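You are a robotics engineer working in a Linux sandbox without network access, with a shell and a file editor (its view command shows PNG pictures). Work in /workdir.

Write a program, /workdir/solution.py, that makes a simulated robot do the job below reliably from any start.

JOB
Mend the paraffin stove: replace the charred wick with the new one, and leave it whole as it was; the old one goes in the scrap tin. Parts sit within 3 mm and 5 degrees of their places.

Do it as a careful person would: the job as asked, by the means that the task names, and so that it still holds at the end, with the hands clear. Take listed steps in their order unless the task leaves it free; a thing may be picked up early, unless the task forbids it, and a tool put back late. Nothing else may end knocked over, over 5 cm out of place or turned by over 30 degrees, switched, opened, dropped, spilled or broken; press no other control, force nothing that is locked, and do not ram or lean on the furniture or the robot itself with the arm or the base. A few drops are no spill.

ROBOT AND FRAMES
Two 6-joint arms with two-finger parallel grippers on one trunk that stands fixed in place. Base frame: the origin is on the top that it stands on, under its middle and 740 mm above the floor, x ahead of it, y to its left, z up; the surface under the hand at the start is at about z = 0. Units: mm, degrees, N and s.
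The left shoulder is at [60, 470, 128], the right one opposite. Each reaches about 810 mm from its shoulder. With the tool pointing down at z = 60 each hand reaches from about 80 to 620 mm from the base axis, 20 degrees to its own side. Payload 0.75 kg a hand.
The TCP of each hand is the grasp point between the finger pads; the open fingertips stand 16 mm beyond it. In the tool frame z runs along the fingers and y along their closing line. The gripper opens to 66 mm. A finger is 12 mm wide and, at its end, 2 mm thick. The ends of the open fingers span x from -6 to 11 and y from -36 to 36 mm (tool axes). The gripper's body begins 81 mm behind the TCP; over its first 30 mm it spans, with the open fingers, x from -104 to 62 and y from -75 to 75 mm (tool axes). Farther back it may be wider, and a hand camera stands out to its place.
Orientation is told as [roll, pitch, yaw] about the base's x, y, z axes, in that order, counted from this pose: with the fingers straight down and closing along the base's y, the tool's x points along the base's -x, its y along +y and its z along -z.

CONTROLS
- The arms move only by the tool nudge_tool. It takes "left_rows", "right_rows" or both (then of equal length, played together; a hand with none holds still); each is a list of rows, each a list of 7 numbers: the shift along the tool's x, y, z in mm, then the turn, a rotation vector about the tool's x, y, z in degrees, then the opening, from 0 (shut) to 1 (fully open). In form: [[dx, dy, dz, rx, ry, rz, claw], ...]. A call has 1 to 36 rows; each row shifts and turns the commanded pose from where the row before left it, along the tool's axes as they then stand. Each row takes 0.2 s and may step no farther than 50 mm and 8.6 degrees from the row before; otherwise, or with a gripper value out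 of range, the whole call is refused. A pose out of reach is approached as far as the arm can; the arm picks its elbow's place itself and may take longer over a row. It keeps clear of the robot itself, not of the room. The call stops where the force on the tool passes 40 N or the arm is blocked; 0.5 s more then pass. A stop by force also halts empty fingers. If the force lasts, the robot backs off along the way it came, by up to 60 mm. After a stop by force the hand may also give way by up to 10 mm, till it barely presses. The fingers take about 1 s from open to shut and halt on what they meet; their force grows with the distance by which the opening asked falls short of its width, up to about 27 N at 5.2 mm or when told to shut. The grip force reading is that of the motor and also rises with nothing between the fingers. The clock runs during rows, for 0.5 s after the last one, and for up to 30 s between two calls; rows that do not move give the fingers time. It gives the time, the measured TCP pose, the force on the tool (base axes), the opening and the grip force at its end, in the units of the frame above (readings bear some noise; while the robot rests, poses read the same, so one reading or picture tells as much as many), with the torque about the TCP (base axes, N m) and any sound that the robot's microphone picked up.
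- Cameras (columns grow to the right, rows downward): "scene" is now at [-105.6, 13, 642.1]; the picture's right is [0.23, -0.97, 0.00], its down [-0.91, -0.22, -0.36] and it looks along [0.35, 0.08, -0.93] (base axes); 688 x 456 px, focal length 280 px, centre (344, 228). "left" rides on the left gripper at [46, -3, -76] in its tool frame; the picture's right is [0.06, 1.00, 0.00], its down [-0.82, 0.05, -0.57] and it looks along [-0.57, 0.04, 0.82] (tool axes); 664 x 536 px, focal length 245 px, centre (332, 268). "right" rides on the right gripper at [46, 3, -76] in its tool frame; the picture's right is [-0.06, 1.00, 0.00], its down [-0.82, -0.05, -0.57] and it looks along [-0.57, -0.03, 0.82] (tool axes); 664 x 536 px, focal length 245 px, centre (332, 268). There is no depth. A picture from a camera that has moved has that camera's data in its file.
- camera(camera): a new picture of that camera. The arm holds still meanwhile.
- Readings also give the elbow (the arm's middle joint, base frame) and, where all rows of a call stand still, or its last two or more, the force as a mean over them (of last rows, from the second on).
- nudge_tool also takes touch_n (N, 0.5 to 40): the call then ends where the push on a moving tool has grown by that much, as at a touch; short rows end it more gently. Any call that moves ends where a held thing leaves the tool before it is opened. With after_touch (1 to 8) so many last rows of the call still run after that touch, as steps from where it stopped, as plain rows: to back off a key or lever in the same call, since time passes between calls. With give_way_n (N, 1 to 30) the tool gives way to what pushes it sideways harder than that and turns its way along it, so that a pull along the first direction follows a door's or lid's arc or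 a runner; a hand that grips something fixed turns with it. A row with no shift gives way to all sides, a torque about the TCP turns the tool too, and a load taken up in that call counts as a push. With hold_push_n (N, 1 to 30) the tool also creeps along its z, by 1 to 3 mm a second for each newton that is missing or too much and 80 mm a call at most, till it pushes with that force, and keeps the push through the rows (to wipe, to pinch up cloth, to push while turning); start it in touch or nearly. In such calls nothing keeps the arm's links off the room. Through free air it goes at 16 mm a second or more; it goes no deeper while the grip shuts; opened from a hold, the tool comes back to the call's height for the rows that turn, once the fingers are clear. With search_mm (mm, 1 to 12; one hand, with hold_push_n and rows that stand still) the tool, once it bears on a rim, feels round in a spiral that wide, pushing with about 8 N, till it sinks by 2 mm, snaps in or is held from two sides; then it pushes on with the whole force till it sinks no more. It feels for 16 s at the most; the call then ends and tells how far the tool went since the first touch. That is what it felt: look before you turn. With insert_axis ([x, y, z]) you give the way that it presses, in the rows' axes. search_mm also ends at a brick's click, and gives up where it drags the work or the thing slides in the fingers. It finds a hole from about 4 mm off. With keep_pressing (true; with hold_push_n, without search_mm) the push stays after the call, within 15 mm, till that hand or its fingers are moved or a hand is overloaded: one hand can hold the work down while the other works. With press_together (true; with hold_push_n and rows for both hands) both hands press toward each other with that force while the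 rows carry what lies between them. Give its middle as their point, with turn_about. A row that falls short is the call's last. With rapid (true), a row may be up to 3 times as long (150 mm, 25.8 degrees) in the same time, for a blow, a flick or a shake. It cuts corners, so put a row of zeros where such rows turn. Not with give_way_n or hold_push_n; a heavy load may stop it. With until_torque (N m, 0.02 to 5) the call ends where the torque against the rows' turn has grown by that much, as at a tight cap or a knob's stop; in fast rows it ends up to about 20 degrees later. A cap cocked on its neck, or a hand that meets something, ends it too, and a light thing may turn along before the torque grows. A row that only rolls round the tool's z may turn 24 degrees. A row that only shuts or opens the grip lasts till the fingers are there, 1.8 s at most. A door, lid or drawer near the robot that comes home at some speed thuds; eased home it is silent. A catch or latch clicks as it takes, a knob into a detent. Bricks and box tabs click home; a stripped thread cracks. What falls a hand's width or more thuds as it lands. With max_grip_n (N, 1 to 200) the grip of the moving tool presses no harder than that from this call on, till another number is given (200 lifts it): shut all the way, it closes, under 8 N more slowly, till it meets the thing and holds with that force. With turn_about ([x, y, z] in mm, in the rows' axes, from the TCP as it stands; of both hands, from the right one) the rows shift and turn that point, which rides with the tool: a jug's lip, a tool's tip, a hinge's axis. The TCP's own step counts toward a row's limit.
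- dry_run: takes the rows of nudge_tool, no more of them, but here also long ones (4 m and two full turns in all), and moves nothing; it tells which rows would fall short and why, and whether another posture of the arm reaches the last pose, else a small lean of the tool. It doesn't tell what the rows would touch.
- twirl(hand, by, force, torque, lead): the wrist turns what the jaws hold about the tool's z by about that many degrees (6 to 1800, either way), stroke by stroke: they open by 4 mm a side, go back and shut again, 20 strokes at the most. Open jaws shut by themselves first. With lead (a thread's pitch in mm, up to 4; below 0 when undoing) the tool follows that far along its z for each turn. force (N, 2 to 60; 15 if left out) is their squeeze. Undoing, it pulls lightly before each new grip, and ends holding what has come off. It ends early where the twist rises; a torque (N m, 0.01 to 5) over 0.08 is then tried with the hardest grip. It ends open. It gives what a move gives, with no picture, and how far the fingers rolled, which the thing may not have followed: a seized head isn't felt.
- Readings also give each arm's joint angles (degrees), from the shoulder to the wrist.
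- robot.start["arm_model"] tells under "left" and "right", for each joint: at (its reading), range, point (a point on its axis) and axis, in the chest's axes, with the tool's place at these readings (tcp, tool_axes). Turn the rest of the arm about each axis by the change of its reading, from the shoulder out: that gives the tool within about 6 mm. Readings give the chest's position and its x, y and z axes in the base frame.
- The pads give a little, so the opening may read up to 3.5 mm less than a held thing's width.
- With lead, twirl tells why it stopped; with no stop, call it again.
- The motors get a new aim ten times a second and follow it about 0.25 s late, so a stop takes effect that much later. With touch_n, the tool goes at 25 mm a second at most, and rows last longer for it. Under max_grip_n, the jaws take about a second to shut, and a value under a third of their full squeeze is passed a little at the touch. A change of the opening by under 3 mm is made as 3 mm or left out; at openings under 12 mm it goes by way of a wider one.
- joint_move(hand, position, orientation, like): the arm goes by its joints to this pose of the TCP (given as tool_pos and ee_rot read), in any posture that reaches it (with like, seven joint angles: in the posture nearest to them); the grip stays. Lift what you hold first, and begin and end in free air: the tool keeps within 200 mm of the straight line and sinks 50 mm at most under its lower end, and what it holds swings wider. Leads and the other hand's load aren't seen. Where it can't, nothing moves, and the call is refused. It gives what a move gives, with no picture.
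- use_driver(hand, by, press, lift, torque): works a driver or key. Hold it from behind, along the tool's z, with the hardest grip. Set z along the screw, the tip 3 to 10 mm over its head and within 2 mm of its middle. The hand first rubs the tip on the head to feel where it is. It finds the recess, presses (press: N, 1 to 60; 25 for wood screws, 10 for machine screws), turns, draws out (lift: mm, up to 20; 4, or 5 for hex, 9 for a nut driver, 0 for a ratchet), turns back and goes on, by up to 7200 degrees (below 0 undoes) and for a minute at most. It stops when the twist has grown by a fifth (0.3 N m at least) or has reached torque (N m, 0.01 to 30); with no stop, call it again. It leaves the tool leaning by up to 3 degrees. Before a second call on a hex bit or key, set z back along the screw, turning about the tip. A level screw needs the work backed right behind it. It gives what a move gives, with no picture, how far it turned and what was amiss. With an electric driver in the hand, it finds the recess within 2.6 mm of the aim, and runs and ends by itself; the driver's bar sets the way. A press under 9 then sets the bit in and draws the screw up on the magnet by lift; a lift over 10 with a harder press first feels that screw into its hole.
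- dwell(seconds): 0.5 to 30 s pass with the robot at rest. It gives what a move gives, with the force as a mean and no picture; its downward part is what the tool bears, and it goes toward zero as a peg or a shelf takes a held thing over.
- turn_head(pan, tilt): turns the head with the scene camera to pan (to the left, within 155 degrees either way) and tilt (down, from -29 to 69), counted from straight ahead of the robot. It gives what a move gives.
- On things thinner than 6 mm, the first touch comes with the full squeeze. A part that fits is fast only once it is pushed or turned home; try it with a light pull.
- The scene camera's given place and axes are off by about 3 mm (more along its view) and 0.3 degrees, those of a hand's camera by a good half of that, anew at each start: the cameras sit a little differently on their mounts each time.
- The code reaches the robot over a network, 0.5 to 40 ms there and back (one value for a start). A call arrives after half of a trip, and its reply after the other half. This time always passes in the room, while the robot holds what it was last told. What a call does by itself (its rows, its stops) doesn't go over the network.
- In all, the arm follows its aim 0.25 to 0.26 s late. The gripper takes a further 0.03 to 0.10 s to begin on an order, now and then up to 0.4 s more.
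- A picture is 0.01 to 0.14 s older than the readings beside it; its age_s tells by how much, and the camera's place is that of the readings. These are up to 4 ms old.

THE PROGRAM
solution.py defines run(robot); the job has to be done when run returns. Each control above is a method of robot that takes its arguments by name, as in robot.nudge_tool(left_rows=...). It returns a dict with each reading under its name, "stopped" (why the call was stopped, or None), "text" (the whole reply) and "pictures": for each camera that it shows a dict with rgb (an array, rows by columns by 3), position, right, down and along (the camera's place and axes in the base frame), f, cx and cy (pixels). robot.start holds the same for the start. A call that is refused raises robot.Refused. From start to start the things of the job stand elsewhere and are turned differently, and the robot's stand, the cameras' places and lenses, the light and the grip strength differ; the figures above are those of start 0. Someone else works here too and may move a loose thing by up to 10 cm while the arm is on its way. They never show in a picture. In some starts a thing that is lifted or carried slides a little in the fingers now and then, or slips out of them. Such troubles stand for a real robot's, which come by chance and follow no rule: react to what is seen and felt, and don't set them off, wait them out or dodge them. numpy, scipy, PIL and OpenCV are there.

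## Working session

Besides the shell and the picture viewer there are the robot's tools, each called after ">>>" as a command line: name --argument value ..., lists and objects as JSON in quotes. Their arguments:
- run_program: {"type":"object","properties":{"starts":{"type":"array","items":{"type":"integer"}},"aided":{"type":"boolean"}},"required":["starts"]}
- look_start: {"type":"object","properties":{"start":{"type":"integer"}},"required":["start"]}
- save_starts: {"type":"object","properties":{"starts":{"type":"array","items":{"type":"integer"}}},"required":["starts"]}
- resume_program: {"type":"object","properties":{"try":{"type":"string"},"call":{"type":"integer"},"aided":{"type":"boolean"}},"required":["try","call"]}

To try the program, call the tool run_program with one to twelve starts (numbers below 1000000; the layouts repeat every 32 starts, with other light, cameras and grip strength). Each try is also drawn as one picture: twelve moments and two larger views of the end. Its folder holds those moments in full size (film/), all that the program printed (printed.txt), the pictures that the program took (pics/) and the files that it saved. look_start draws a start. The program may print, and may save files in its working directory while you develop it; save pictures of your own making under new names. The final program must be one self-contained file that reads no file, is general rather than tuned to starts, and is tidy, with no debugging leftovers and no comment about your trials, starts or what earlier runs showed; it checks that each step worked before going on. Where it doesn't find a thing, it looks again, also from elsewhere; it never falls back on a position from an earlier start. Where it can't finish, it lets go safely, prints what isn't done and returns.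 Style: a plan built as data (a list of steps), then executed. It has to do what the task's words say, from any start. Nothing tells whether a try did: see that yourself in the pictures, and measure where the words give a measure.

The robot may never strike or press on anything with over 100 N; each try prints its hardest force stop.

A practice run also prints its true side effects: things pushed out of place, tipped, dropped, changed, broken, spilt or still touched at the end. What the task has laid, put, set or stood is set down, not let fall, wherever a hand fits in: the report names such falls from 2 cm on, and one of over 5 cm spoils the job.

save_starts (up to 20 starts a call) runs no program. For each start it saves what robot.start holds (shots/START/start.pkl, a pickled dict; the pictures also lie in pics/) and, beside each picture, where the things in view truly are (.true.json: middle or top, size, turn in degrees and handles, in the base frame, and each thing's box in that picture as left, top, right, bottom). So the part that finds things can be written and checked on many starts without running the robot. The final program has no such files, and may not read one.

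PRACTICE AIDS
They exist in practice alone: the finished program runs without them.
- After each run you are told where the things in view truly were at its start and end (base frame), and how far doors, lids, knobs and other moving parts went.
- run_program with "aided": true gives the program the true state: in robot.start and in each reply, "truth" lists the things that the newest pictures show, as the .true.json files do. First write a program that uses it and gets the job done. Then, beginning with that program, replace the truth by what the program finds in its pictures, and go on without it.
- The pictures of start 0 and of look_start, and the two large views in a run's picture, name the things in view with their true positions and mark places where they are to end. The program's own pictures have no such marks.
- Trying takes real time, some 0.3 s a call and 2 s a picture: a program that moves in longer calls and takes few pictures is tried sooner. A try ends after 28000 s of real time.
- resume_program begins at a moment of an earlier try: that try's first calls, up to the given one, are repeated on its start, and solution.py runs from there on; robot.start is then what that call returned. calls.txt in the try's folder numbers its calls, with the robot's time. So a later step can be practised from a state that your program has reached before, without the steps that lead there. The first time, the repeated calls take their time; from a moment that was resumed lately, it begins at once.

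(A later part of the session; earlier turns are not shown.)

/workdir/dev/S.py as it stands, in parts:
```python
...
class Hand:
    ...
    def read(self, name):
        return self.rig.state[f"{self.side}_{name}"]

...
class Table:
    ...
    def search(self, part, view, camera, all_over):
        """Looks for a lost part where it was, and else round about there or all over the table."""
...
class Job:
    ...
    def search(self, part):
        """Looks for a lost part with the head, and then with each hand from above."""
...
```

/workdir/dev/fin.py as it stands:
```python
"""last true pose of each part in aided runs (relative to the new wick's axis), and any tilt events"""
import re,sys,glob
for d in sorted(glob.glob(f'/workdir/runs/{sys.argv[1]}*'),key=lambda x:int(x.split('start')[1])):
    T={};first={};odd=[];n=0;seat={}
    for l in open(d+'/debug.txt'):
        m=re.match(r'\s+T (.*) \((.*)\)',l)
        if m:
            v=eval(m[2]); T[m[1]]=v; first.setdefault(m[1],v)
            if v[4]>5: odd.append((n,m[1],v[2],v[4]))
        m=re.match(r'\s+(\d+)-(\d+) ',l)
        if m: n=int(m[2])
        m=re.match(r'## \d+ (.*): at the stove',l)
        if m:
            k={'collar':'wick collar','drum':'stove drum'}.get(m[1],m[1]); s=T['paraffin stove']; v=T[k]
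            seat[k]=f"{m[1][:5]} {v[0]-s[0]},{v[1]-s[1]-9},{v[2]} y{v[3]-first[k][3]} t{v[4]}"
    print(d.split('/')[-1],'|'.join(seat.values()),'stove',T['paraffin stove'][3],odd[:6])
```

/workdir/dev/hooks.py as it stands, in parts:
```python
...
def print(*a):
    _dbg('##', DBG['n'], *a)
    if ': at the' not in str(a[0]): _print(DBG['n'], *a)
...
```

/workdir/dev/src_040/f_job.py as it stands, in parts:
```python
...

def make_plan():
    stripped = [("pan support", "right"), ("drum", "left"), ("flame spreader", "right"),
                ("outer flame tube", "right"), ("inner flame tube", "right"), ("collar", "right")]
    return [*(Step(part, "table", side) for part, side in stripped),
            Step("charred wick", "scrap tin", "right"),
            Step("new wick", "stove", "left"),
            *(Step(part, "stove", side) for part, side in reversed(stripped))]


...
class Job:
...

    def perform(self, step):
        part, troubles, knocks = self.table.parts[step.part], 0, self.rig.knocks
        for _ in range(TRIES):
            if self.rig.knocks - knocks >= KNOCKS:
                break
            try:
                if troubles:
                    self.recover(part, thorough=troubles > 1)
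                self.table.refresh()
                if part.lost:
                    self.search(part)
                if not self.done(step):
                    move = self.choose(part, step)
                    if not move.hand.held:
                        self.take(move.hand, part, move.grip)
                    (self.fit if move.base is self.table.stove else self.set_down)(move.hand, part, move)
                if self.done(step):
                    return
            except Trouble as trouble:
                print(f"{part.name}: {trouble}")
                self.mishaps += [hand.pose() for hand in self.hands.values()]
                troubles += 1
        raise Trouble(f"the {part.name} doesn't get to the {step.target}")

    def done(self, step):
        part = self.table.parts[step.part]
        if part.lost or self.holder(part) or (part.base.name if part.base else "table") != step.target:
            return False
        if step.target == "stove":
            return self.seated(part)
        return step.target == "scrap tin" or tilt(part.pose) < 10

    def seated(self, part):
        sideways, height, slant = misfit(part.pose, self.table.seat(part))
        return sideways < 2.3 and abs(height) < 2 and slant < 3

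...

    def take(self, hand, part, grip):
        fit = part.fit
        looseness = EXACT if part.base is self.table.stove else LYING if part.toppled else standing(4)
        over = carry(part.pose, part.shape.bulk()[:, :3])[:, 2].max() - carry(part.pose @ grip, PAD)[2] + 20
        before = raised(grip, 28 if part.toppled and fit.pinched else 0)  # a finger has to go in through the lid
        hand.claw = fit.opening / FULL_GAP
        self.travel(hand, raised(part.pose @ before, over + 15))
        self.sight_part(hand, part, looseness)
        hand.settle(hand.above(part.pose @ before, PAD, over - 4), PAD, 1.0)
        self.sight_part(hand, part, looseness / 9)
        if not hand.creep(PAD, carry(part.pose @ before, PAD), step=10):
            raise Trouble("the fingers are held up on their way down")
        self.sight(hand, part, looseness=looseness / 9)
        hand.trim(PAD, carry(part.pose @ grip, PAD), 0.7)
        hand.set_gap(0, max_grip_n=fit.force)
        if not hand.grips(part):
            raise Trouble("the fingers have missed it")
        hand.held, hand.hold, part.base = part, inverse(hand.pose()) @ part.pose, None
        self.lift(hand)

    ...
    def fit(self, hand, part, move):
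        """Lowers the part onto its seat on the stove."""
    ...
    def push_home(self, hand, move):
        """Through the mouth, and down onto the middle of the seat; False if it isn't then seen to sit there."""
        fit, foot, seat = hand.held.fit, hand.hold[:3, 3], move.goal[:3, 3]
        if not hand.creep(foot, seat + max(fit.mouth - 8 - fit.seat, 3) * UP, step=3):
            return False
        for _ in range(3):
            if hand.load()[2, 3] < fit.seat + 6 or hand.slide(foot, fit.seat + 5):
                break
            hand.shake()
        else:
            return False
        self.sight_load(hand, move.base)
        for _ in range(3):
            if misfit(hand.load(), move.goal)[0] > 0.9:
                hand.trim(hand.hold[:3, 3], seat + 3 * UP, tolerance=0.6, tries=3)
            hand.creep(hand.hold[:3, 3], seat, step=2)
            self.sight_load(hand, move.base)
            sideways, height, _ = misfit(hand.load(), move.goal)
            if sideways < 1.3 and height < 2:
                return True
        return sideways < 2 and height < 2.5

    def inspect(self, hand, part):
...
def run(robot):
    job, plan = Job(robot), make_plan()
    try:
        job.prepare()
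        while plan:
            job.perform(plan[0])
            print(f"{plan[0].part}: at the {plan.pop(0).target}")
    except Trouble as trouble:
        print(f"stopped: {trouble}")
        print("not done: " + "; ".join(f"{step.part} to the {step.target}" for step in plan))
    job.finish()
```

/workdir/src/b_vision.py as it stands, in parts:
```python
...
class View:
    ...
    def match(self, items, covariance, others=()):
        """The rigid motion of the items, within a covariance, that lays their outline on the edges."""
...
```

```bash
cd /workdir && awk '/^== [0-9]+ outer flame tube->stove/{f=1} /outer flame tube: at the stove/{f=0} f' runs/040_start45389/debug.txt | grep -v "^        m" | cut -c1-200; echo; awk '/^== [0-9]+ drum->stove/{f=1} /drum: at the stove/{f=0} f' runs/040_start50514/debug.txt | grep -E "push_home|inspect|line_up" | cut -c1-200; echo;  awk '/^== [0-9]+ collar->stove/{f=1} /collar: at the stove/{f=0} f' runs/040_start44364/debug.txt | grep -v "^        m" | cut -c1-200
```

```text
== 433 outer flame tube->stove right cost 0.5 lean 30 az 9 -1 from [ 499. -419.   -0.] goal [173.8   0.1 102. ] yaw 0
   433-434 r travel  pad [ 493.8 -416.2  114.2] lag [-4.6  2.7 -6.7] F [-9. -1. -0.] gap 65.9
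   435-438 r settle  pad [ 497.1 -419.3  100.9] lag [0. 0. 0.] F [11.  0. -2.] gap 65.9
   439-442 r creep True pad [ 497.4 -418.    67.3] lag [-2.7 -0.7 -3.8] F [-10.  -1.   1.] gap 65.9
   443-444 r set_gap  pad [ 497.9 -417.6   67.2] lag [0.4 0.5 0.5] F [-8. -1.  1.] gap 56.8
   444-446 r slide True pad [ 497.1 -417.8   87. ] lag [-0.3  0.4  0.2] F [ 0.  0. -7.] gap 56.8 load [ 496.8 -418.7   19.7] tilt [ 0.2 -0. ] yaw -60
   446-447 r sight_load  pad [ 497.1 -417.8   86.8] lag [-0.3  0.4  0.2] F [ 0.  0. -7.] gap 56.8 load [ 496.5 -417.9   19.5] tilt [ 0.3 -0.1] yaw -60
   447-448 r travel  pad [175.9  -1.  276.9] lag [ 1.9 -1.1 -6.5] F [ -2. -10.  -7.] gap 56.8 load [177.   -2.5 209.6] tilt [-1.   1.1] yaw 0
   448-449 r sight_load  pad [175.5  -0.4 275.3] lag [ 1.9 -1.1 -6.5] F [ -2. -10.  -7.] gap 56.8 load [176.7  -1.8 208. ] tilt [-1.1  1.1] yaw 0
   449-452 r settle  pad [172.7  -1.1 272.3] lag [0. 0. 0.] F [ 3. 13.  6.] gap 56.8 load [172.8  -1.3 204.9] tilt [-0.1 -0. ] yaw 0
   453-454 r sight_load  pad [173.2  -0.8 215.6] lag [-0.4 -0.9 -1.8] F [-0.  2.  4.] gap 56.8 load [173.   -1.5 148.3] tilt [0.2 0.4] yaw 0
   454-461 r settle  pad [172.8  -0.7 202. ] lag [-1.   0.   1.1] F [ 2.  6. -2.] gap 56.8 load [173.    0.2 134.6] tilt [-0.3 -1. ] yaw 0
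   461-462 r sight_load  pad [172.4  -0.6 202.1] lag [-1.   0.   1.1] F [ 2.  6. -2.] gap 56.8 load [172.9   0.2 134.8] tilt [-0.4 -0.9] yaw 0
   468-469 r sight_load  pad [171.1   0.  200.8] lag [-2.4  0.7  0.1] F [-2. -8. -2.] gap 56.8 load [171.6   0.7 133.4] tilt [-0.4 -0.8] yaw 0
   471-472 r sight_load  pad [173.3  -1.  200.5] lag [0. 0. 0.] F [ 2.  8. -1.] gap 56.8 load [173.5  -0.4 133.2] tilt [-0.2 -0.7] yaw 0
   454-472 r line_up True pad [173.3  -1.  200.5] lag [0. 0. 0.] F [ 2.  8. -1.] gap 56.8 load [173.5  -0.4 133.2] tilt [-0.2 -0.7] yaw 0
   472-476 r creep True pad [172.6  -0.  187.9] lag [-0.4  0.2 -0.3] F [-0. -4. -0.] gap 56.8 load [172.5  -0.9 120.5] tilt [0.  0.5] yaw 0
   476-478 r slide True pad [172.3  -0.1 172.6] lag [-0.4  1.4  0.7] F [0. 2. 5.] gap 56.8 load [172.2  -1.  105.2] tilt [0.1 0.6] yaw 0
   478-479 r sight_load  pad [173.    0.2 172.5] lag [-0.4  1.4  0.7] F [0. 2. 5.] gap 56.8 load [172.7  -0.9 105.2] tilt [0.3 0.7] yaw 0
   481-483 r creep True pad [174.7   1.3 169.8] lag [ 0.9 -0.   1.5] F [-1. -6.  2.] gap 56.8 load [174.5   0.2 102.5] tilt [0.2 0.7] yaw -0
   483-484 r sight_load  pad [174.9   1.5 169.8] lag [ 0.9 -0.   1.5] F [-1. -6.  2.] gap 56.8 load [174.7   0.4 102.5] tilt [0.2 0.7] yaw -0
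   472-484 r push_home True pad [174.9   1.5 169.8] lag [ 0.9 -0.   1.5] F [-1. -6.  2.] gap 56.8 load [174.7   0.4 102.5] tilt [0.2 0.7] yaw -0
   484-485 r relax  pad [175.1   2.3 170. ] lag [0.2 0.8 0.2] F [-0.  2. -0.] gap 56.8 load [174.9   1.5 102.7] tilt [0.1 0.5] yaw -0
   485-486 r set_gap  pad [175.    2.2 169.9] lag [0.1 0.7 0.1] F [-1. -1. -4.] gap 65.9
   486-491 r slide True pad [175.7   2.6 218.1] lag [0.4 0.7 1.2] F [ 0.  1. -6.] gap 65.9
   491-492 r inspect  pad [175.3   2.7 217.7] lag [0.4 0.7 1.2] F [ 0.  1. -6.] gap 65.9
== 493 outer flame tube->stove right cost 0.1 lean 30 az -1 -1 from [177.   0. 102.] goal [173.8   0.1 102. ] yaw 0
   493-494 r travel  pad [177.3   0.8 226.4] lag [0.8 0.7 3.2] F [ 1. 10.  1.] gap 65.9
   495-497 r settle  pad [176.    0.1 205.5] lag [0. 0. 0.] F [1. 0. 5.] gap 65.9
   498-503 r creep True pad [176.1  -0.7 166.7] lag [-1.2 -0.7 -2.6] F [-2. -2.  1.] gap 65.9
   508-509 r set_gap  pad [176.7   0.4 171.6] lag [ 0.8 -0.3  0.2] F [0. 4. 0.] gap 56.8
   509-520 r slide True pad [176.3   0.5 278.4] lag [-0.3 -0.5  0.6] F [ -2. -11.  -8.] gap 56.8 load [176.5   0.2 208.8] tilt [-0.4 -0. ] yaw -0
   520-521 r sight_load  pad [176.3   0.2 278.7] lag [-0.3 -0.5  0.6] F [ -2. -11.  -8.] gap 56.8 load [176.5  -0.2 209.1] tilt [-0.2 -0. ] yaw -0
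   521-522 r travel  pad [174.6  -0.3 285.5] lag [ 0.8 -0.9 -0.2] F [ -2. -11.  -8.] gap 56.8 load [174.5  -1.1 215.9] tilt [0.1 0.2] yaw 0
   522-523 r sight_load  pad [174.5   0.3 285.2] lag [ 0.8 -0.9 -0.2] F [ -2. -11.  -8.] gap 56.8 load [174.3  -0.5 215.6] tilt [0.1 0.3] yaw 0
   523-525 r settle  pad [174.5   0.9 274.6] lag [0. 0. 0.] F [-1. -4. -2.] gap 56.8 load [174.5   0.2 205. ] tilt [0.  0.2] yaw 0
   526-527 r sight_load  pad [176.4   1.3 220.2] lag [2.3 1.2 0.4] F [ 0. -0.  3.] gap 56.8 load [176.3   0.9 150.6] tilt [-0. -0.] yaw -0
   527-532 r settle  pad [173.5  -0.2 202.7] lag [0. 0. 0.] F [ -2. -11.  -5.] gap 56.8 load [173.9   0.2 133.1] tilt [-0.4 -0.7] yaw 0
   532-533 r sight_load  pad [173.4  -0.2 202.7] lag [0. 0. 0.] F [ -2. -11.  -5.] gap 56.8 load [174.1   0.3 133.1] tilt [-0.6 -0.8] yaw 0
   527-533 r line_up True pad [173.4  -0.2 202.7] lag [0. 0. 0.] F [ -2. -11.  -5.] gap 56.8 load [174.1   0.3 133.1] tilt [-0.6 -0.8] yaw 0
   533-538 r creep True pad [173.    1.3 187.8] lag [-0.3  1.   0.6] F [-1. -3.  0.] gap 56.8 load [173.2  -0.2 118.2] tilt [-0.2  0.8] yaw 0
   538-540 r slide True pad [174.2   1.2 175. ] lag [0.3 1.3 2.2] F [0. 1. 4.] gap 56.8 load [174.3  -0.3 105.4] tilt [-0.1  0.9] yaw 0
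   540-541 r sight_load  pad [173.9   1.5 175.4] lag [0.3 1.3 2.2] F [0. 1. 4.] gap 56.8 load [174.1  -0.2 105.8] tilt [-0.1  1.1] yaw 0
   541-543 r creep True pad [173.5   2.4 172.4] lag [0.  0.  1.1] F [-0. -4.  2.] gap 56.8 load [173.5   0.6 102.8] tilt [-0.   1.1] yaw 0
   543-544 r sight_load  pad [173.6   2.6 172.2] lag [0.  0.  1.1] F [-0. -4.  2.] gap 56.8 load [173.7   0.9 102.6] tilt [-0.1  1. ] yaw 0
   533-544 r push_home True pad [173.6   2.6 172.2] lag [0.  0.  1.1] F [-0. -4.  2.] gap 56.8 load [173.7   0.9 102.6] tilt [-0.1  1. ] yaw 0
   544-545 r relax  pad [173.5   2.7 172.1] lag [-0.1  0.1 -0.1] F [-0.  1. -2.] gap 56.8 load [173.6   1.  102.5] tilt [-0.1  1. ] yaw 0
   545-546 r set_gap  pad [173.2   2.8 172.2] lag [-0.4  0.2  0. ] F [ 0.  1. -2.] gap 65.9
   546-551 r slide True pad [173.7   2.9 218.1] lag [-0.3 -0.4 -0.9] F [ 1.  2. -7.] gap 65.9
   551-552 r inspect  pad [173.3   2.8 217.9] lag [-0.3 -0.4 -0.9] F [ 1.  2. -7.] gap 65.9
== 553 outer flame tube->stove right cost 0.1 lean 30 az -1 -1 from [177.   1. 102.] goal [173.8   0.1 102. ] yaw 0
   553-554 r travel  pad [176.6   1.3 227.1] lag [-0.3  0.7  3.9] F [ 3. 13.  4.] gap 65.9
   555-557 r settle  pad [177.6   0.6 205. ] lag [0. 0. 0.] F [-1. -2.  2.] gap 65.9
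   558-562 r creep True pad [177.6  -0.1 168.6] lag [ 0.5 -0.4 -2.4] F [-2. -8. -3.] gap 65.9
   565-566 r set_gap  pad [176.8   1.6 171.9] lag [-0.3  0.8  0.7] F [ 1.  6. -0.] gap 56.8
   566-578 r slide True pad [176.5   2.6 279.5] lag [-1.9  0.5 -3.2] F [ -3. -10.  -8.] gap 56.8 load [176.7   1.1 209.6] tilt [-0.2  0.3] yaw -0
   578-579 r sight_load  pad [176.6   2.3 279.8] lag [-1.9  0.5 -3.2] F [ -3. -10.  -8.] gap 56.8 load [176.5   1.4 210. ] tilt [-0.   0.2] yaw -0
   579-580 r travel  pad [174.7  -0.6 286.6] lag [ 0.8 -1.3  0.8] F [ 0.  3. -3.] gap 56.8 load [174.5  -1.3 216.9] tilt [0.  0.1] yaw 0
   580-581 r sight_load  pad [174.7  -0.1 286.4] lag [ 0.8 -1.3  0.8] F [ 0.  3. -3.] gap 56.8 load [174.4  -0.8 216.6] tilt [0.1 0.1] yaw 0
   581-583 r settle  pad [173.4   1.2 275.4] lag [0. 0. 0.] F [0. 0. 4.] gap 56.8 load [172.9   0.4 205.7] tilt [0.3 0.2] yaw -0
   584-585 r sight_load  pad [175.4  -0.5 217.9] lag [ 1.2 -1.  -2.4] F [2. 3. 4.] gap 56.8 load [175.3  -1.4 148.2] tilt [0.  0.1] yaw 0
   585-589 r settle  pad [173.3  -0.3 203.9] lag [0. 0. 0.] F [ 1.  4. -4.] gap 56.8 load [173.6   0.3 134.1] tilt [-0.3 -1. ] yaw -0
   589-590 r sight_load  pad [172.6  -0.6 203.6] lag [0. 0. 0.] F [ 1.  4. -4.] gap 56.8 load [173.2   0.  133.9] tilt [-0.5 -1.1] yaw -0
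   591-592 r sight_load  pad [173.5  -0.4 202.7] lag [0. 0. 0.] F [ -3. -10.  -4.] gap 56.8 load [174.1   0.2 133. ] tilt [-0.6 -1. ] yaw -0
   585-592 r line_up True pad [173.5  -0.4 202.7] lag [0. 0. 0.] F [ -3. -10.  -4.] gap 56.8 load [174.1   0.2 133. ] tilt [-0.6 -1. ] yaw -0
   592-596 r creep True pad [172.3   1.6 189.9] lag [-0.8  0.1 -0.5] F [-0. -8. -2.] gap 56.8 load [172.4   0.4 120.2] tilt [-0.2  0.4] yaw 0
   596-599 r slide True pad [172.3   1.4 176. ] lag [-0.4  1.9  2.5] F [ 2. 13.  2.] gap 56.8 load [172.4   0.6 106.2] tilt [-0.2  0.1] yaw 0
   599-600 r sight_load  pad [172.1   2.2 176.2] lag [-0.4  1.9  2.5] F [ 2. 13.  2.] gap 56.8 load [172.3   1.2 106.4] tilt [-0.3  0.3] yaw 0
   603-606 r creep True pad [174.9   1.2 172.1] lag [ 1.8 -0.2  2.7] F [ 0. -2.  4.] gap 56.8 load [175.2   0.  102.3] tilt [-0.3  0.5] yaw -0
   606-607 r sight_load  pad [175.2   1.2 172. ] lag [ 1.8 -0.2  2.7] F [ 0. -2.  4.] gap 56.8 load [175.5  -0.1 102.3] tilt [-0.3  0.5] yaw -0
   610-611 r creep True pad [173.7   1.4 171.9] lag [ 0.4 -0.2  0.2] F [-2. -5. -0.] gap 56.8 load [173.8   0.1 102.2] tilt [-0.1  0.6] yaw 0
   611-612 r sight_load  pad [173.5   1.5 172. ] lag [ 0.4 -0.2  0.2] F [-2. -5. -0.] gap 56.8 load [173.6   0.3 102.3] tilt [-0.1  0.5] yaw 0
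   592-612 r push_home True pad [173.5   1.5 172. ] lag [ 0.4 -0.2  0.2] F [-2. -5. -0.] gap 56.8 load [173.6   0.3 102.3] tilt [-0.1  0.5] yaw 0
   612-613 r relax  pad [173.6   1.6 172.3] lag [0.1 0.1 0.3] F [ 1.  1. -1.] gap 56.8 load [173.7   0.4 102.6] tilt [-0.1  0.5] yaw 0
   613-614 r set_gap  pad [173.7   2.1 172.5] lag [0.2 0.5 0.5] F [-0.  2. -1.] gap 65.9
   614-620 r slide True pad [173.6   2.1 217.7] lag [ 0.3 -0.2  1. ] F [ 1.  1. -6.] gap 65.9
   620-621 r inspect  pad [173.6   2.  217.4] lag [ 0.3 -0.2  1. ] F [ 1.  1. -6.] gap 65.9

   623-640 l line_up True pad [135.8  92.9 249.7] lag [0. 0. 0.] F [ 0.  2. -3.] gap 23.8 load [171.6 105.8  88.9] tilt [-0.6  0.9] yaw 0
   640-673 l push_home False pad [136.2  87.3 233.3] lag [-0.2 -0.4  4.3] F [-1.  2. 11.] gap 23.5 load [171.9 102.7  73. ] tilt [-0.6 -0. ] yaw -0
   679-682 l line_up True pad [137.   92.2 248.7] lag [0. 0. 0.] F [ 1. -9.  1.] gap 23.5 load [171.2 105.6  87.7] tilt [-0.1  0.7] yaw 0
   682-717 l push_home False pad [135.4  85.5 233.8] lag [-0.6 -1.2  6. ] F [-0. -0. 16.] gap 23.5 load [171.8 103.3  73.7] tilt [-0.7 -1. ] yaw -0
   724-731 l line_up True pad [136.7  92.1 249.5] lag [0. 0. 0.] F [ 1. -9. -1.] gap 23.5 load [171.8 105.1  88.6] tilt [-0.2  0.6] yaw -0
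   731-764 l push_home False pad [136.7  86.2 233.6] lag [-0.8 -2.   4.5] F [-1. -2. 14.] gap 23.1 load [172.2 103.1  73.5] tilt [-0.4 -0.7] yaw 0
   771-785 l line_up True pad [135.9  95.3 250.2] lag [0. 0. 0.] F [  2. -10.   1.] gap 23.1 load [171.6 104.9  89.5] tilt [-0.4  1.8] yaw -0
   785-797 l push_home True pad [137.   89.8 233.4] lag [-1.2 -1.9  3.8] F [-2.  5.  3.] gap 23.1 load [171.5 104.1  72.8] tilt [0.  0.1] yaw -0
   802-803 l inspect  pad [135.8  87.2 266.5] lag [-0.2 -1.5  4.2] F [-1.  0. -5.] gap 43.2

== 349 collar->stove right cost 0.6 lean 30 az 5 -4 from [ 552. -379.    0.] goal [169.4  97.1  72. ] yaw 0
   349-350 r travel  pad [ 550.2 -381.4   91.6] lag [-1.3 -2.3  0.1] F [-11.  -2.   0.] gap 65.9
   351-357 r settle  pad [ 550.9 -378.5   72. ] lag [0. 0. 0.] F [-9. -1.  0.] gap 65.9
   358-362 r creep True pad [ 552.7 -378.4   41.4] lag [2.1 1.1 0.7] F [-1. -0.  3.] gap 65.9
   366-367 r set_gap  pad [ 549.8 -379.    42.1] lag [-1.5  1.1 -0.6] F [ 8.  2. -1.] gap 50.0
   367-371 r slide True pad [ 549.8 -379.    63.5] lag [-4.3  0.3 -2.3] F [ 1. -0. -7.] gap 50.0 load [ 551.7 -379.5   21.4] tilt [0.2 0.1] yaw -60
   371-372 r sight_load  pad [ 549.8 -379.    63.6] lag [-4.3  0.3 -2.3] F [ 1. -0. -7.] gap 50.0 load [ 551.8 -378.7   21.6] tilt [0.1 0.2] yaw -60
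   372-373 r travel  pad [165.7  93.7 178.1] lag [-3.3 -1.1 -7.9] F [ -3. -15.  -6.] gap 50.0 load [167.1  94.8 136.1] tilt [-1.1  1.2] yaw 1
   373-374 r sight_load  pad [165.1  93.9 179.5] lag [-3.3 -1.1 -7.9] F [ -3. -15.  -6.] gap 50.0 load [166.6  95.  137.4] tilt [-1.2  1.4] yaw 1
   374-377 r settle  pad [169.3  94.3 170. ] lag [0. 0. 0.] F [-0. -3.  0.] gap 50.0 load [169.8  97.  127.9] tilt [ 0.  -0.8] yaw 0
   377-378 r sight_load  pad [169.4  94.2 170. ] lag [0. 0. 0.] F [-0. -3.  0.] gap 50.0 load [170.   96.9 128. ] tilt [ 0.1 -0.9] yaw 0
   374-378 r line_up True pad [169.4  94.2 170. ] lag [0. 0. 0.] F [-0. -3.  0.] gap 50.0 load [170.   96.9 128. ] tilt [ 0.1 -0.9] yaw 0
   378-381 r creep True pad [169.4  94.  157.3] lag [ 0.1 -2.9 -4.7] F [ -2. -13.  -2.] gap 50.0 load [169.8  95.4 115.2] tilt [0.3 0.8] yaw 0
   381-386 r slide True pad [169.   93.7 119. ] lag [-0.4 -1.4 -0.4] F [0. 2. 5.] gap 50.0 load [169.4  95.8  76.9] tilt [0.3 0. ] yaw 0
   386-387 r sight_load  pad [169.   93.8 119. ] lag [-0.4 -1.4 -0.4] F [0. 2. 5.] gap 50.0 load [169.4  95.8  77.1] tilt [ 0.3 -0.1] yaw 0
   390-394 r creep False pad [169.5  97.2 118.1] lag [1.6 4.5 7.7] F [ 2. 12. 10.] gap 50.0 load [170.1  99.5  76.2] tilt [-0.1 -0.6] yaw 0
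   394-395 r sight_load  pad [169.5  97.2 117.9] lag [1.6 4.5 7.7] F [ 2. 12. 10.] gap 50.0 load [170.2  99.4  76.1] tilt [-0.1 -0.4] yaw 0
   398-399 r sight_load  pad [167.9  92.8 114.1] lag [0. 0. 0.] F [-1. -9. -0.] gap 50.0 load [168.5  94.7  72.2] tilt [-0.  0.] yaw 1
   401-406 r creep False pad [169.5  96.9 116.2] lag [2.4 5.9 9.7] F [ 2.  9. 10.] gap 50.0 load [170.3  99.3  74.3] tilt [-0.2 -0.6] yaw 1
   406-407 r sight_load  pad [169.8  97.2 116.3] lag [2.4 5.9 9.7] F [ 2.  9. 10.] gap 50.0 load [170.4  99.3  74.4] tilt [-0.1 -0.2] yaw 1
   378-407 r push_home False pad [169.8  97.2 116.3] lag [2.4 5.9 9.7] F [ 2.  9. 10.] gap 50.0 load [170.4  99.3  74.4] tilt [-0.1 -0.2] yaw 1
   407-408 r relax  pad [169.5  97.2 114.5] lag [-0.2  0.  -1.8] F [-1. -4. -3.] gap 50.0 load [170.1  99.1  72.6] tilt [-0.  0.] yaw 1
   408-414 r slide True pad [169.3  96.3 172.6] lag [-1.6 -1.4 -1.3] F [ 0.  1. -8.] gap 50.0 load [169.8  98.5 130.8] tilt [ 0.1 -0.3] yaw 1
   414-415 r sight_load  pad [169.5  96.2 172.5] lag [-1.6 -1.4 -1.3] F [ 0.  1. -8.] gap 50.0 load [170.1  98.6 130.6] tilt [-0.1 -0.5] yaw 1
   415-418 r settle  pad [168.4  94.5 171. ] lag [0. 0. 0.] F [ 3. 18.  2.] gap 50.0 load [169.2  97.1 129.1] tilt [-0.2 -0.8] yaw 0
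   418-419 r sight_load  pad [168.4  94.5 170.9] lag [0. 0. 0.] F [ 3. 18.  2.] gap 50.0 load [169.2  97.1 129. ] tilt [-0.2 -0.8] yaw 0
   415-419 r line_up True pad [168.4  94.5 170.9] lag [0. 0. 0.] F [ 3. 18.  2.] gap 50.0 load [169.2  97.1 129. ] tilt [-0.2 -0.8] yaw 0
   419-422 r creep True pad [168.8  94.7 158.6] lag [ 0.3 -1.4 -3.4] F [ -2. -12.  -4.] gap 50.0 load [169.3  96.3 116.6] tilt [0.1 0.6] yaw 0
   422-427 r slide True pad [168.3  95.  118.5] lag [ 0.2 -0.  -0.1] F [1. 2. 4.] gap 50.0 load [168.9  96.9  76.5] tilt [0.  0.2] yaw -0
   427-428 r sight_load  pad [168.3  94.9 118.3] lag [ 0.2 -0.  -0.1] F [1. 2. 4.] gap 50.0 load [168.8  96.7  76.4] tilt [0.1 0.1] yaw -0
   428-429 r creep True pad [168.3  94.6 114.1] lag [-0.  -0.4 -2.2] F [ -2. -13.  -1.] gap 50.0 load [168.8  96.2  72.2] tilt [0.2 0.4] yaw -0
   429-430 r sight_load  pad [168.1  94.4 114.1] lag [-0.  -0.4 -2.2] F [ -2. -13.  -1.] gap 50.0 load [168.6  96.   72.3] tilt [0.1 0.3] yaw -0
   431-433 r creep True pad [168.6  95.  113.7] lag [ 1.1 -0.2 -0.4] F [0. 3. 5.] gap 50.0 load [169.3  96.9  71.9] tilt [-0.1  0.1] yaw -0
   433-434 r sight_load  pad [168.5  95.1 113.9] lag [ 1.1 -0.2 -0.4] F [0. 3. 5.] gap 50.0 load [169.1  97.   72.1] tilt [-0.1  0. ] yaw -0
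   419-434 r push_home True pad [168.5  95.1 113.9] lag [ 1.1 -0.2 -0.4] F [0. 3. 5.] gap 50.0 load [169.1  97.   72.1] tilt [-0.1  0. ] yaw -0
   434-435 r relax  pad [168.8  95.6 114.1] lag [0.3 0.5 0.2] F [1. 5. 0.] gap 50.0 load [169.5  97.7  72.3] tilt [-0.1 -0.2] yaw -0
   435-436 r set_gap  pad [169.8  95.2 114.3] lag [1.3 0.1 0.3] F [ 1. -1. -2.] gap 65.9
   436-441 r slide True pad [169.6  95.9 153.4] lag [-0.6 -1.   4.6] F [ 1.  9. -3.] gap 65.9
   441-442 r inspect  pad [170.   95.7 153.1] lag [-0.6 -1.   4.6] F [ 1.  9. -3.] gap 65.9
```

```bash
cd /workdir && for r in 027_start57 028_start10255 040_start51539; do echo $r; awk '/^== [0-9]+ outer flame tube->stove/{f=1} /outer flame tube: at the stove/{f=0} f' runs/$r/debug.txt | grep -B1 -E "push_home|inspect|relax" | grep -v -- "^--" | grep -v sight_load | cut -c1-200; done
```

```text
027_start57
   473-481 r push_home True pad [166.4   2.9 170.5] lag [-0.8  0.1 -1.3] F [0. 0. 3.] gap 56.7 load [166.4   2.1 102.9] tilt [0.  0.5] yaw 0
   481-482 r relax  pad [166.7   3.1 170. ] lag [ 0.3  0.2 -0.5] F [3. 9. 3.] gap 56.7 load [166.8   2.4 102.4] tilt [-0.1  0.4] yaw -0
        m257 (489, 'right') OUT sc 0.92 seen 0.92 sur 1.9 rot 0.4 d [-2.3   0.32  1.41]
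   488-489 r inspect  pad [166.8   3.1 214.7] lag [-1.  -2.  -1.6] F [ 2.  1. -6.] gap 66.0
   523-533 r push_home True pad [167.3   4.4 171.2] lag [-0.2  0.2 -1.5] F [ 0. -0.  5.] gap 56.7 load [166.8   2.9 102.6] tilt [0.4 1. ] yaw -0
   533-534 r relax  pad [167.    4.9 171.2] lag [-0.3  0.4  0. ] F [2. 6. 2.] gap 56.7 load [166.1   3.5 102.6] tilt [0.6 0.8] yaw 0
        m281 (541, 'right') OUT sc 0.89 seen 0.96 sur 2.0 rot 0.4 d [-1.33  0.95  2.3 ]
   540-541 r inspect  pad [167.3   5.1 215.5] lag [-1.5 -1.1 -3.9] F [ 0.  1. -6.] gap 66.0
   575-595 r push_home True pad [166.9   3.4 170.1] lag [-0.3  0.9  0.3] F [-2. -4.  2.] gap 57.0 load [166.8   2.8 102.4] tilt [0.1 0.5] yaw 1
   595-596 r relax  pad [167.6   2.8 170.2] lag [ 0.7 -0.6  0.1] F [1. 3. 1.] gap 57.0 load [167.7   2.1 102.4] tilt [-0.1  0.6] yaw 1
        m309 (603, 'right') OUT sc 0.91 seen 0.92 sur 1.2 rot 0.3 d [-1.75  0.42  1.29]
   602-603 r inspect  pad [166.5   3.4 214.3] lag [-0.4 -1.7 -0.8] F [-1.  1. -7.] gap 66.0
028_start10255
   493-504 r push_home True pad [173.8 106.7 171.6] lag [ 0.3 -0.5 -0.5] F [-0.  3.  6.] gap 56.8 load [173.9 105.1 102.5] tilt [-0.2  0.9] yaw -0
   504-505 r relax  pad [174.  106.7 171.8] lag [ 0.2 -0.   0.2] F [2. 8. 2.] gap 56.8 load [174.2 105.  102.7] tilt [-0.3  0.9] yaw -0
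        m261 (513, 'right') OUT sc 0.90 seen 0.89 sur 1.7 rot 0.4 d [-2.45  0.28  0.78]
   512-513 r inspect  pad [175.2 107.8 218.5] lag [ 1.2 -1.2 -2.4] F [ -4. -16.  -6.] gap 66.0
   558-585 r push_home True pad [174.1 106.  170.8] lag [2.4 0.  1.4] F [1. 2. 5.] gap 56.8 load [173.9 104.8 102.5] tilt [0.2 1. ] yaw -0
   585-586 r relax  pad [174.1 106.3 171. ] lag [-0.1  0.3  0.2] F [1. 8. 1.] gap 56.8 load [173.9 105.2 102.7] tilt [0.1 0.9] yaw -0
        m291 (593, 'right') OUT sc 0.91 seen 0.91 sur 0.8 rot 0.4 d [1.3  0.4  1.11]
   592-593 r inspect  pad [174.5 106.4 215.7] lag [-0.3  0.4 -1.2] F [ -3. -15.  -6.] gap 66.0
040_start51539
   477-488 r push_home True pad [173.5 100.6 171.5] lag [0.1 0.2 0.4] F [ -3. -10.  -2.] gap 57.4 load [173.3  99.3 102.3] tilt [-0.2  0.2] yaw 0
   488-489 r relax  pad [173.4 101.1 171.6] lag [-0.1  0.5  0. ] F [ 2. 12.  3.] gap 57.4 load [173.4  99.7 102.3] tilt [-0.4  0.2] yaw 0
        m253 (496, 'right') OUT sc 0.82 seen 0.96 sur 1.4 rot 0.2 d [-0.03  0.96  2.18]
   495-496 r inspect  pad [173.4 101.9 217.3] lag [-0.9 -0.7 -1.3] F [ -2. -14.  -6.] gap 66.0
   560-571 r push_home True pad [173.3  99.3 172.9] lag [ 0.1 -0.4  0.5] F [ -1. -10.   2.] gap 57.1 load [173.   98.1 102.1] tilt [-0.   0.1] yaw -0
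   571-572 r relax  pad [173.5  99.7 173.2] lag [0.2 0.4 0.3] F [1. 4. 0.] gap 57.1 load [173.2  98.6 102.4] tilt [-0.1 -0. ] yaw -0
        m283 (580, 'right') OUT sc 0.87 seen 0.91 sur 0.3 rot 0.1 d [-0.66  0.49  0.77]
   579-580 r inspect  pad [173.   99.8 216. ] lag [ 0.8 -0.5 -3.1] F [ -2. -14.  -6.] gap 66.0
```

```bash
cd /workdir && for p in 015 016 017 018 019 020 021 022 023 024 025 026 033; do python3 dev/fin.py $p 2>/dev/null; done | cut -c1-260
```

```text
019_start2 new w 0,-1,98 y33 t0|colla 1,0,100 y0 t0|inner 0,-1,156 y0 t0|outer 1,-1,145 y-1 t0|flame 1,-1,204 y1 t0|drum 0,0,158 y-6 t0|pan s 1,-1,249 y-1 t0 stove -90 []
019_start5 new w 0,0,98 y-47 t0|colla 0,0,100 y0 t0|inner 1,0,156 y0 t0|outer 0,0,145 y-1 t0|flame 0,1,204 y0 t0|drum 0,1,158 y2 t0|pan s 1,0,249 y-1 t0 stove -90 []
019_start6 new w 1,0,98 y0 t0|colla 0,1,100 y-3 t0|inner 1,1,156 y0 t0|outer 1,0,145 y-1 t0|flame 1,1,204 y-18 t0|drum 1,1,158 y0 t0|pan s 2,1,249 y0 t0 stove -90 [(224, 'wick collar', 62, 9), (224, 'charred wick', 28, 6), (225, 'wick collar', 60, 11), (238, '
019_start30 new w 0,0,98 y135 t0|colla 1,0,100 y1 t0|inner 0,0,156 y0 t0|outer 1,0,145 y0 t0|flame 0,0,204 y-1 t0|drum 0,0,158 y1 t0|pan s 1,2,249 y-1 t0 stove -90 []
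020_start7 new w 0,0,98 y14 t0|colla 1,2,100 y-1 t0|inner 0,0,156 y0 t0|outer 0,0,145 y1 t0|flame 0,0,204 y0 t0|drum 1,-1,158 y1 t0|pan s 1,-1,249 y-1 t0 stove -90 []
020_start8 new w 0,0,98 y43 t0|colla 1,1,100 y0 t0|inner 1,0,156 y0 t0|outer 0,1,145 y0 t0|flame 1,0,204 y0 t0|drum 0,0,158 y-2 t0|pan s 0,-1,249 y1 t0 stove -90 []
020_start9 new w -1,1,98 y28 t0|colla 0,0,100 y-1 t0|inner 1,0,156 y1 t0|outer -1,0,145 y0 t0|flame 1,0,204 y0 t0|drum -1,0,158 y1 t0|pan s -1,0,249 y-1 t0 stove -90 []
020_start10 new w 1,0,98 y301 t0|colla 0,0,100 y-1 t0|inner 0,-2,156 y0 t0|outer 1,2,145 y-1 t0|flame 0,0,204 y0 t0|drum 1,1,158 y0 t0|pan s 0,1,249 y-1 t0 stove -90 []
020_start11 new w 0,0,98 y0 t0|colla 0,0,100 y0 t0|inner 0,0,156 y1 t0|outer -2,1,145 y0 t0|flame 0,-1,204 y-3 t0|drum 1,-1,158 y3 t0|pan s 0,0,249 y0 t0 stove -90 [(75, 'stove drum', 321, 6)]
020_start12 new w -1,0,98 y-358 t0|colla 1,-1,100 y1 t0|inner -1,0,156 y1 t0|outer 0,-2,145 y0 t0|flame 0,-2,204 y0 t0|drum -1,-1,158 y-13 t0|pan s 0,0,249 y0 t0 stove -90 [(76, 'stove drum', 166, 13), (114, 'stove drum', 319, 11), (617, 'stove drum', 328, 6)]
020_start13 new w 0,1,98 y-13 t0|colla 0,0,100 y0 t0|inner 0,-1,156 y-1 t0|outer 1,-1,145 y-1 t0|flame 0,-1,204 y0 t0|drum 0,-1,158 y5 t0|pan s 1,-1,249 y-1 t0 stove -90 []
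020_start14 new w 0,0,98 y31 t0|colla 1,1,100 y0 t0|inner 1,1,156 y0 t0|outer 0,0,145 y-1 t0|flame 0,1,204 y0 t0|drum 1,0,158 y-3 t0|pan s 0,0,249 y0 t0 stove -90 []
020_start15 new w 0,0,98 y301 t0|colla 0,0,100 y0 t0|inner -1,0,156 y0 t0|outer 0,0,145 y1 t0|flame -1,1,204 y1 t0|drum 0,-1,158 y0 t0|pan s 0,-1,249 y0 t0 stove -90 []
020_start16 new w 0,1,98 y316 t0|colla 1,-1,100 y0 t0|inner 0,0,156 y0 t0|outer 1,1,145 y-1 t0|flame 0,0,204 y0 t0|drum 1,1,158 y2 t0|pan s 0,2,249 y-1 t0 stove -90 []
020_start17 new w 0,0,98 y0 t0|colla 0,1,100 y0 t0|inner 1,0,156 y0 t0|outer 1,1,145 y0 t0|flame 0,0,204 y1 t0|drum 1,0,158 y1 t0|pan s 0,-1,249 y0 t0 stove -90 []
020_start18 new w 0,0,98 y301 t0|colla 0,1,100 y-1 t0|inner 0,-1,156 y0 t0|outer -2,1,145 y31 t0|flame -1,0,204 y0 t0|drum 1,1,158 y-3 t0|pan s 1,2,249 y-1 t0 stove -90 []
021_start11  stove -90 []
022_start13  stove -90 []
023_start11  stove -90 []
024_start13  stove -90 []
025_start19 new w 0,0,98 y-344 t0|colla 0,-1,100 y-1 t0|inner 0,0,156 y-1 t0|outer 0,1,145 y-1 t0|flame 0,0,204 y0 t0|drum 1,0,158 y0 t0|pan s 1,0,249 y-1 t0 stove -90 []
025_start20 new w 0,0,98 y15 t0|colla 0,0,100 y-1 t0|inner -1,0,156 y0 t0|outer -1,1,145 y0 t0|flame -1,0,204 y0 t0|drum 1,1,158 y0 t0|pan s 0,1,249 y0 t0 stove -90 []
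025_start21 new w 0,0,98 y-42 t0|colla 0,1,100 y1 t0|inner 0,-1,156 y0 t0|outer -1,0,145 y0 t0|flame 0,0,204 y0 t0|drum 0,1,158 y0 t0|pan s 0,1,249 y0 t0 stove -90 []
025_start22 new w 0,0,98 y286 t0|colla 1,1,100 y0 t0|inner 0,-1,156 y0 t0|outer 0,1,145 y1 t0|flame 0,0,204 y0 t0|drum 1,1,158 y0 t0|pan s 0,1,249 y1 t0 stove -90 []
025_start23 new w 0,0,98 y-90 t0|colla 0,-1,100 y-59 t0|inner 0,-1,156 y-1 t0|outer 1,0,145 y-2 t0|flame 1,0,204 y0 t0|drum 0,1,158 y-1 t0|pan s -1,0,249 y-1 t0 stove -90 []
025_start24 new w -1,0,98 y0 t0|colla 1,1,100 y-2 t0|inner 0,1,156 y0 t0|outer -1,0,145 y-1 t0|flame 0,1,204 y0 t0|drum 1,1,158 y-1 t0|pan s 0,0,249 y-1 t0 stove -90 []
025_start25 new w 0,0,98 y32 t0|colla 1,-1,100 y0 t0|inner 2,0,156 y0 t0|outer 2,0,145 y1 t0|flame 2,0,204 y-4 t0|drum 1,0,158 y5 t0|pan s 0,0,249 y1 t0 stove -90 []
025_start26 new w 0,0,98 y1 t0|colla 1,1,100 y0 t0|inner 0,1,156 y0 t0|outer 1,1,145 y0 t0|flame 1,1,204 y0 t0|drum 1,1,158 y4 t0|pan s -1,1,249 y1 t0 stove -90 []
025_start27 new w -1,0,98 y1 t0|colla -1,1,100 y0 t0|inner 0,1,156 y1 t0|outer 0,0,145 y0 t0|flame 0,0,204 y0 t0|drum 1,0,158 y-1 t0|pan s 1,0,249 y0 t0 stove -90 []
025_start28 new w 0,0,98 y2 t0|colla -1,1,100 y237 t0|inner 0,-1,156 y0 t0|outer -1,-1,145 y1 t0|flame 0,0,204 y0 t0|drum 1,1,158 y1 t0|pan s 0,0,249 y270 t0 stove -90 []
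025_start29 new w 0,-1,98 y45 t0|colla 2,-1,100 y-1 t0|inner 1,0,156 y0 t0|outer -1,0,145 y-1 t0|flame 1,0,204 y0 t0|drum -1,-1,158 y-2 t0|pan s 0,0,249 y-1 t0 stove -90 []
025_start31 new w 1,0,98 y60 t0|colla 2,0,100 y-1 t0|inner -1,1,156 y0 t0|outer 0,2,145 y0 t0|flame 0,1,204 y1 t0|drum 0,-1,158 y-1 t0|pan s 0,0,249 y0 t0 stove -90 []
026_start11  stove -90 []
026_start25  stove -90 []
033_start33089 new w 0,0,98 y15 t0|colla 0,1,100 y1 t0|inner 0,1,156 y1 t0|outer -1,0,145 y-1 t0|flame 0,0,204 y-1 t0|drum 0,2,158 y0 t0|pan s 1,1,249 y1 t0 stove -90 []
```

```bash
cd /workdir && python3 - <<'E'
import re,glob,numpy as np
out=[]
for d in sorted(glob.glob('runs/0[234]*')):
    try: L=open(d+'/debug.txt').read().split('\n')
    except: continue
    on=False; offs=[]
    for l in L:
        m=re.match(r'== \d+ (.*)->(\w+).*goal \[(.*?)\]',l)
        if m: on=(m[1],m[2])==('drum','stove'); g=np.array(m[3].split(),float)
        m=re.search(r'sight_load .* load \[(.*?)\]',l)
        if on and m:
            p=np.array(m[1].split(),float)
            if p[2]<80: offs.append(np.hypot(*(p-g)[:2]))
    if offs: out.append((round(max(offs),1),d[5:]))
print(sorted(out)[::-1][:25], len(out))
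E
```

```text
[(np.float64(628.3), '020_start8'), (np.float64(628.0), '025_start31'), (np.float64(626.7), '030_start40264'), (np.float64(616.4), '034_start33089'), (np.float64(610.0), '028_start2049'), (np.float64(603.2), '033_start33089'), (np.float64(597.0), '025_start23'), (np.float64(594.7), '029_start18455'), (np.float64(593.7), '030_start37189'), (np.float64(589.6), '027_start133'), (np.float64(582.9), '029_start17430'), (np.float64(576.0), '025_start22'), (np.float64(377.1), '025_start27'), (np.float64(373.7), '029_start21531'), (np.float64(369.7), '029_start19480'), (np.float64(369.6), '025_start24'), (np.float64(367.4), '030_start30014'), (np.float64(366.4), '020_start12'), (np.float64(366.3), '030_start34114'), (np.float64(365.2), '029_start16405'), (np.float64(364.9), '025_start21'), (np.float64(362.5), '040_start46414'), (np.float64(362.0), '040_start44364'), (np.float64(361.8), '028_start7180'), (np.float64(361.5), '020_start18')] 78
```

```bash
cd /workdir && python3 - <<'E'
p='src/f_job.py'; s=open(p).read()
s=s.replace('''        return sideways < 2 and height < 2.5
''','''        return sideways < (3 if fit.pinched else 2) and height < 2.5  # a watching hand judges it less well
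''')
s=s.replace("return sideways < 2.3 and abs(height) < 2 and slant < 3","return sideways < 2.3 and abs(height) < 2.5 and slant < 3")
s=s.replace('''def make_plan():
''','''def make_plan():
    """The parts come off from the top down, the wicks are swapped, and the parts go back in reverse."""
''')
s=s.replace('''    def perform(self, step):
''','''    def perform(self, step):
        """Does a step, over again if need be, till it is seen to be done."""
''')
s=s.replace('''    def take(self, hand, part, grip):
''','''    def take(self, hand, part, grip):
        """Closes in on a part, looking again at each stage, and grips and lifts it."""
''')
s=s.replace('''            job.perform(plan[0])
            print(f"{plan[0].part}: at the {plan.pop(0).target}")
''','''            job.perform(plan[0])
            step = plan.pop(0)
            print(f"{step.part}: at the {step.target}")
''')
open(p,'w').write(s)
E
cat src/*.py > solution.py; python3 -c "
import ast;ast.parse(open('/workdir/solution.py').read())"; awk 'length>120{print FILENAME": "FNR": "length}' solution.py; grep -n -i -E "truth|debug|pickle|open\(|start [0-9]|trial|earlier" solution.py; grep -n "#" solution.py | cut -c1-150; cp solution.py dev/solution_041.py; rm -rf dev/src_041; cp -r src dev/src_041; md5sum solution.py
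```

```text
21:# ---------------------------------------------------------------- poses
121:# ---------------------------------------------------------------- the arms' geometry
187:# The robot's bulk, as rows of (x, y, z, radius).
214:# ---------------------------------------------------------------- shapes and their outlines
216:UNSEEN, SHARP = -1, 1  # kinds of corner; 0 is a smooth one, which shows only as a silhouette
344:# ---------------------------------------------------------------- matching outlines in a picture
349:SLANTS = 16  # how many directions of an edge are told apart
557:    score: float = 0.0  # the share of the visible outline that lies on an edge
558:    seen: float = 0.0  # the share of the outline that is visible
560:    marks: int = 0  # how many points of the outline are visible
572:# ---------------------------------------------------------------- the parts
612:PAD = np.array([3.5, 0.0, 10.0])  # where the fingers bear, in the tool's frame
619:    seat: float  # the height of its foot on the stove
620:    mouth: float  # the height at which its foot meets the part that guides it
621:    pads: float  # the height of the finger pads above its foot
622:    width: float  # between the fingers
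623:    across: float = 0.0  # from its axis to the middle of the grip
625:    lean: float = 30.0  # of the fingers, from straight down
626:    finned: bool = False  # held along one of four fins
627:    pinched: bool = False  # held by its lid, so that it blinds the hand's camera
628:    holes: tuple = None  # heights between which its side has holes that its other end lacks
629:    drags: str = None  # the part inside it that may come off with it
630:    lies: float = 0.0  # its tilt on the table
631:    released: float = 0.0  # the tilt at which it is set down, from which it drops onto its foot
660:# How the parts that can be stood up again are held once they have fallen over.
671:    base: "Thing" = None  # what it sits on or in, if not the table
672:    lost: bool = True  # then its pose, if any, is the last one known
692:        self.knocks = 0  # how often an arm has run into something
705:# ---------------------------------------------------------------- one hand
707:SLACK = np.array([0.16, 0.23, 0.25, 0.1, 0.15, 0.1])  # by how much a joint's command must lead it
708:STRAIN = np.array([0, 0.0019, 0, 0, 0, 0])  # the shoulder's added slack and sag, per mm of the arm's overhang
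709:PATIENCE = 12.0  # how far the arm may fall behind its aim before it counts as held up
710:BEARING = 9.0  # an upward force that the joints' friction doesn't feign
711:DRIFT = spread(0.5, 1.5)  # the part of the readings' error that changes with posture
729:    # -- where it is
772:    # -- seeing
866:    # -- moving
984:# ---------------------------------------------------------------- the table and what stands on it
988:MOVED_BY = 115.0  # how far from its place a thing is looked for first
989:SURE = 0.57  # the merit of a match that clutter doesn't feign
1005:        self.dead_ends = []  # tool poses to which no way was found
1006:        self.mirages = []  # parts, each with a pose at which a close look didn't find it
1035:    # -- seeing
1144:    # -- room
1158:                (WORK_REACH + 150 - np.abs(flat[:, :2] - WORK_MIDDLE[:2])).min(1),  # walls may stand round the table
1159:                flat[:, 2] + np.where(flat[:, 3] < 20, 25, -8),  # loads and fingertips may come down to the table
1236:# ---------------------------------------------------------------- the job
1241:    target: str  # "table", "scrap tin" or "stove"
1242:    side: str  # the hand that is tried first
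1260:    grip: np.ndarray  # the tool's pose in the part's frame
1261:    base: Thing  # the stove, the tin, or None for the table
1262:    spot: np.ndarray  # the part's pose on that base
1269:TRIES, KNOCKS = 10, 3  # after so many of either, a step is given up
1270:HOVER = 14.0  # the room under a part that is carried over something
1274:LYING = spread((2, 2, 10), (6, 6, 1))  # how loosely a part that has fallen over is known
1288:        self.mishaps = []  # tool poses at which something went wrong
1296:    # -- the steps
1432:    # -- choosing
1506:    # -- getting about
1541:    # -- seeing
1597:    # -- handling
1604:        before = raised(grip, 28 if part.toppled and fit.pinched else 0)  # a finger has to go in through the lid
1721:        return sideways < (3 if fit.pinched else 2) and height < 2.5  # a watching hand judges it less well
c4e37ea7834b55423d8ff1b7696d7afc  solution.py
```

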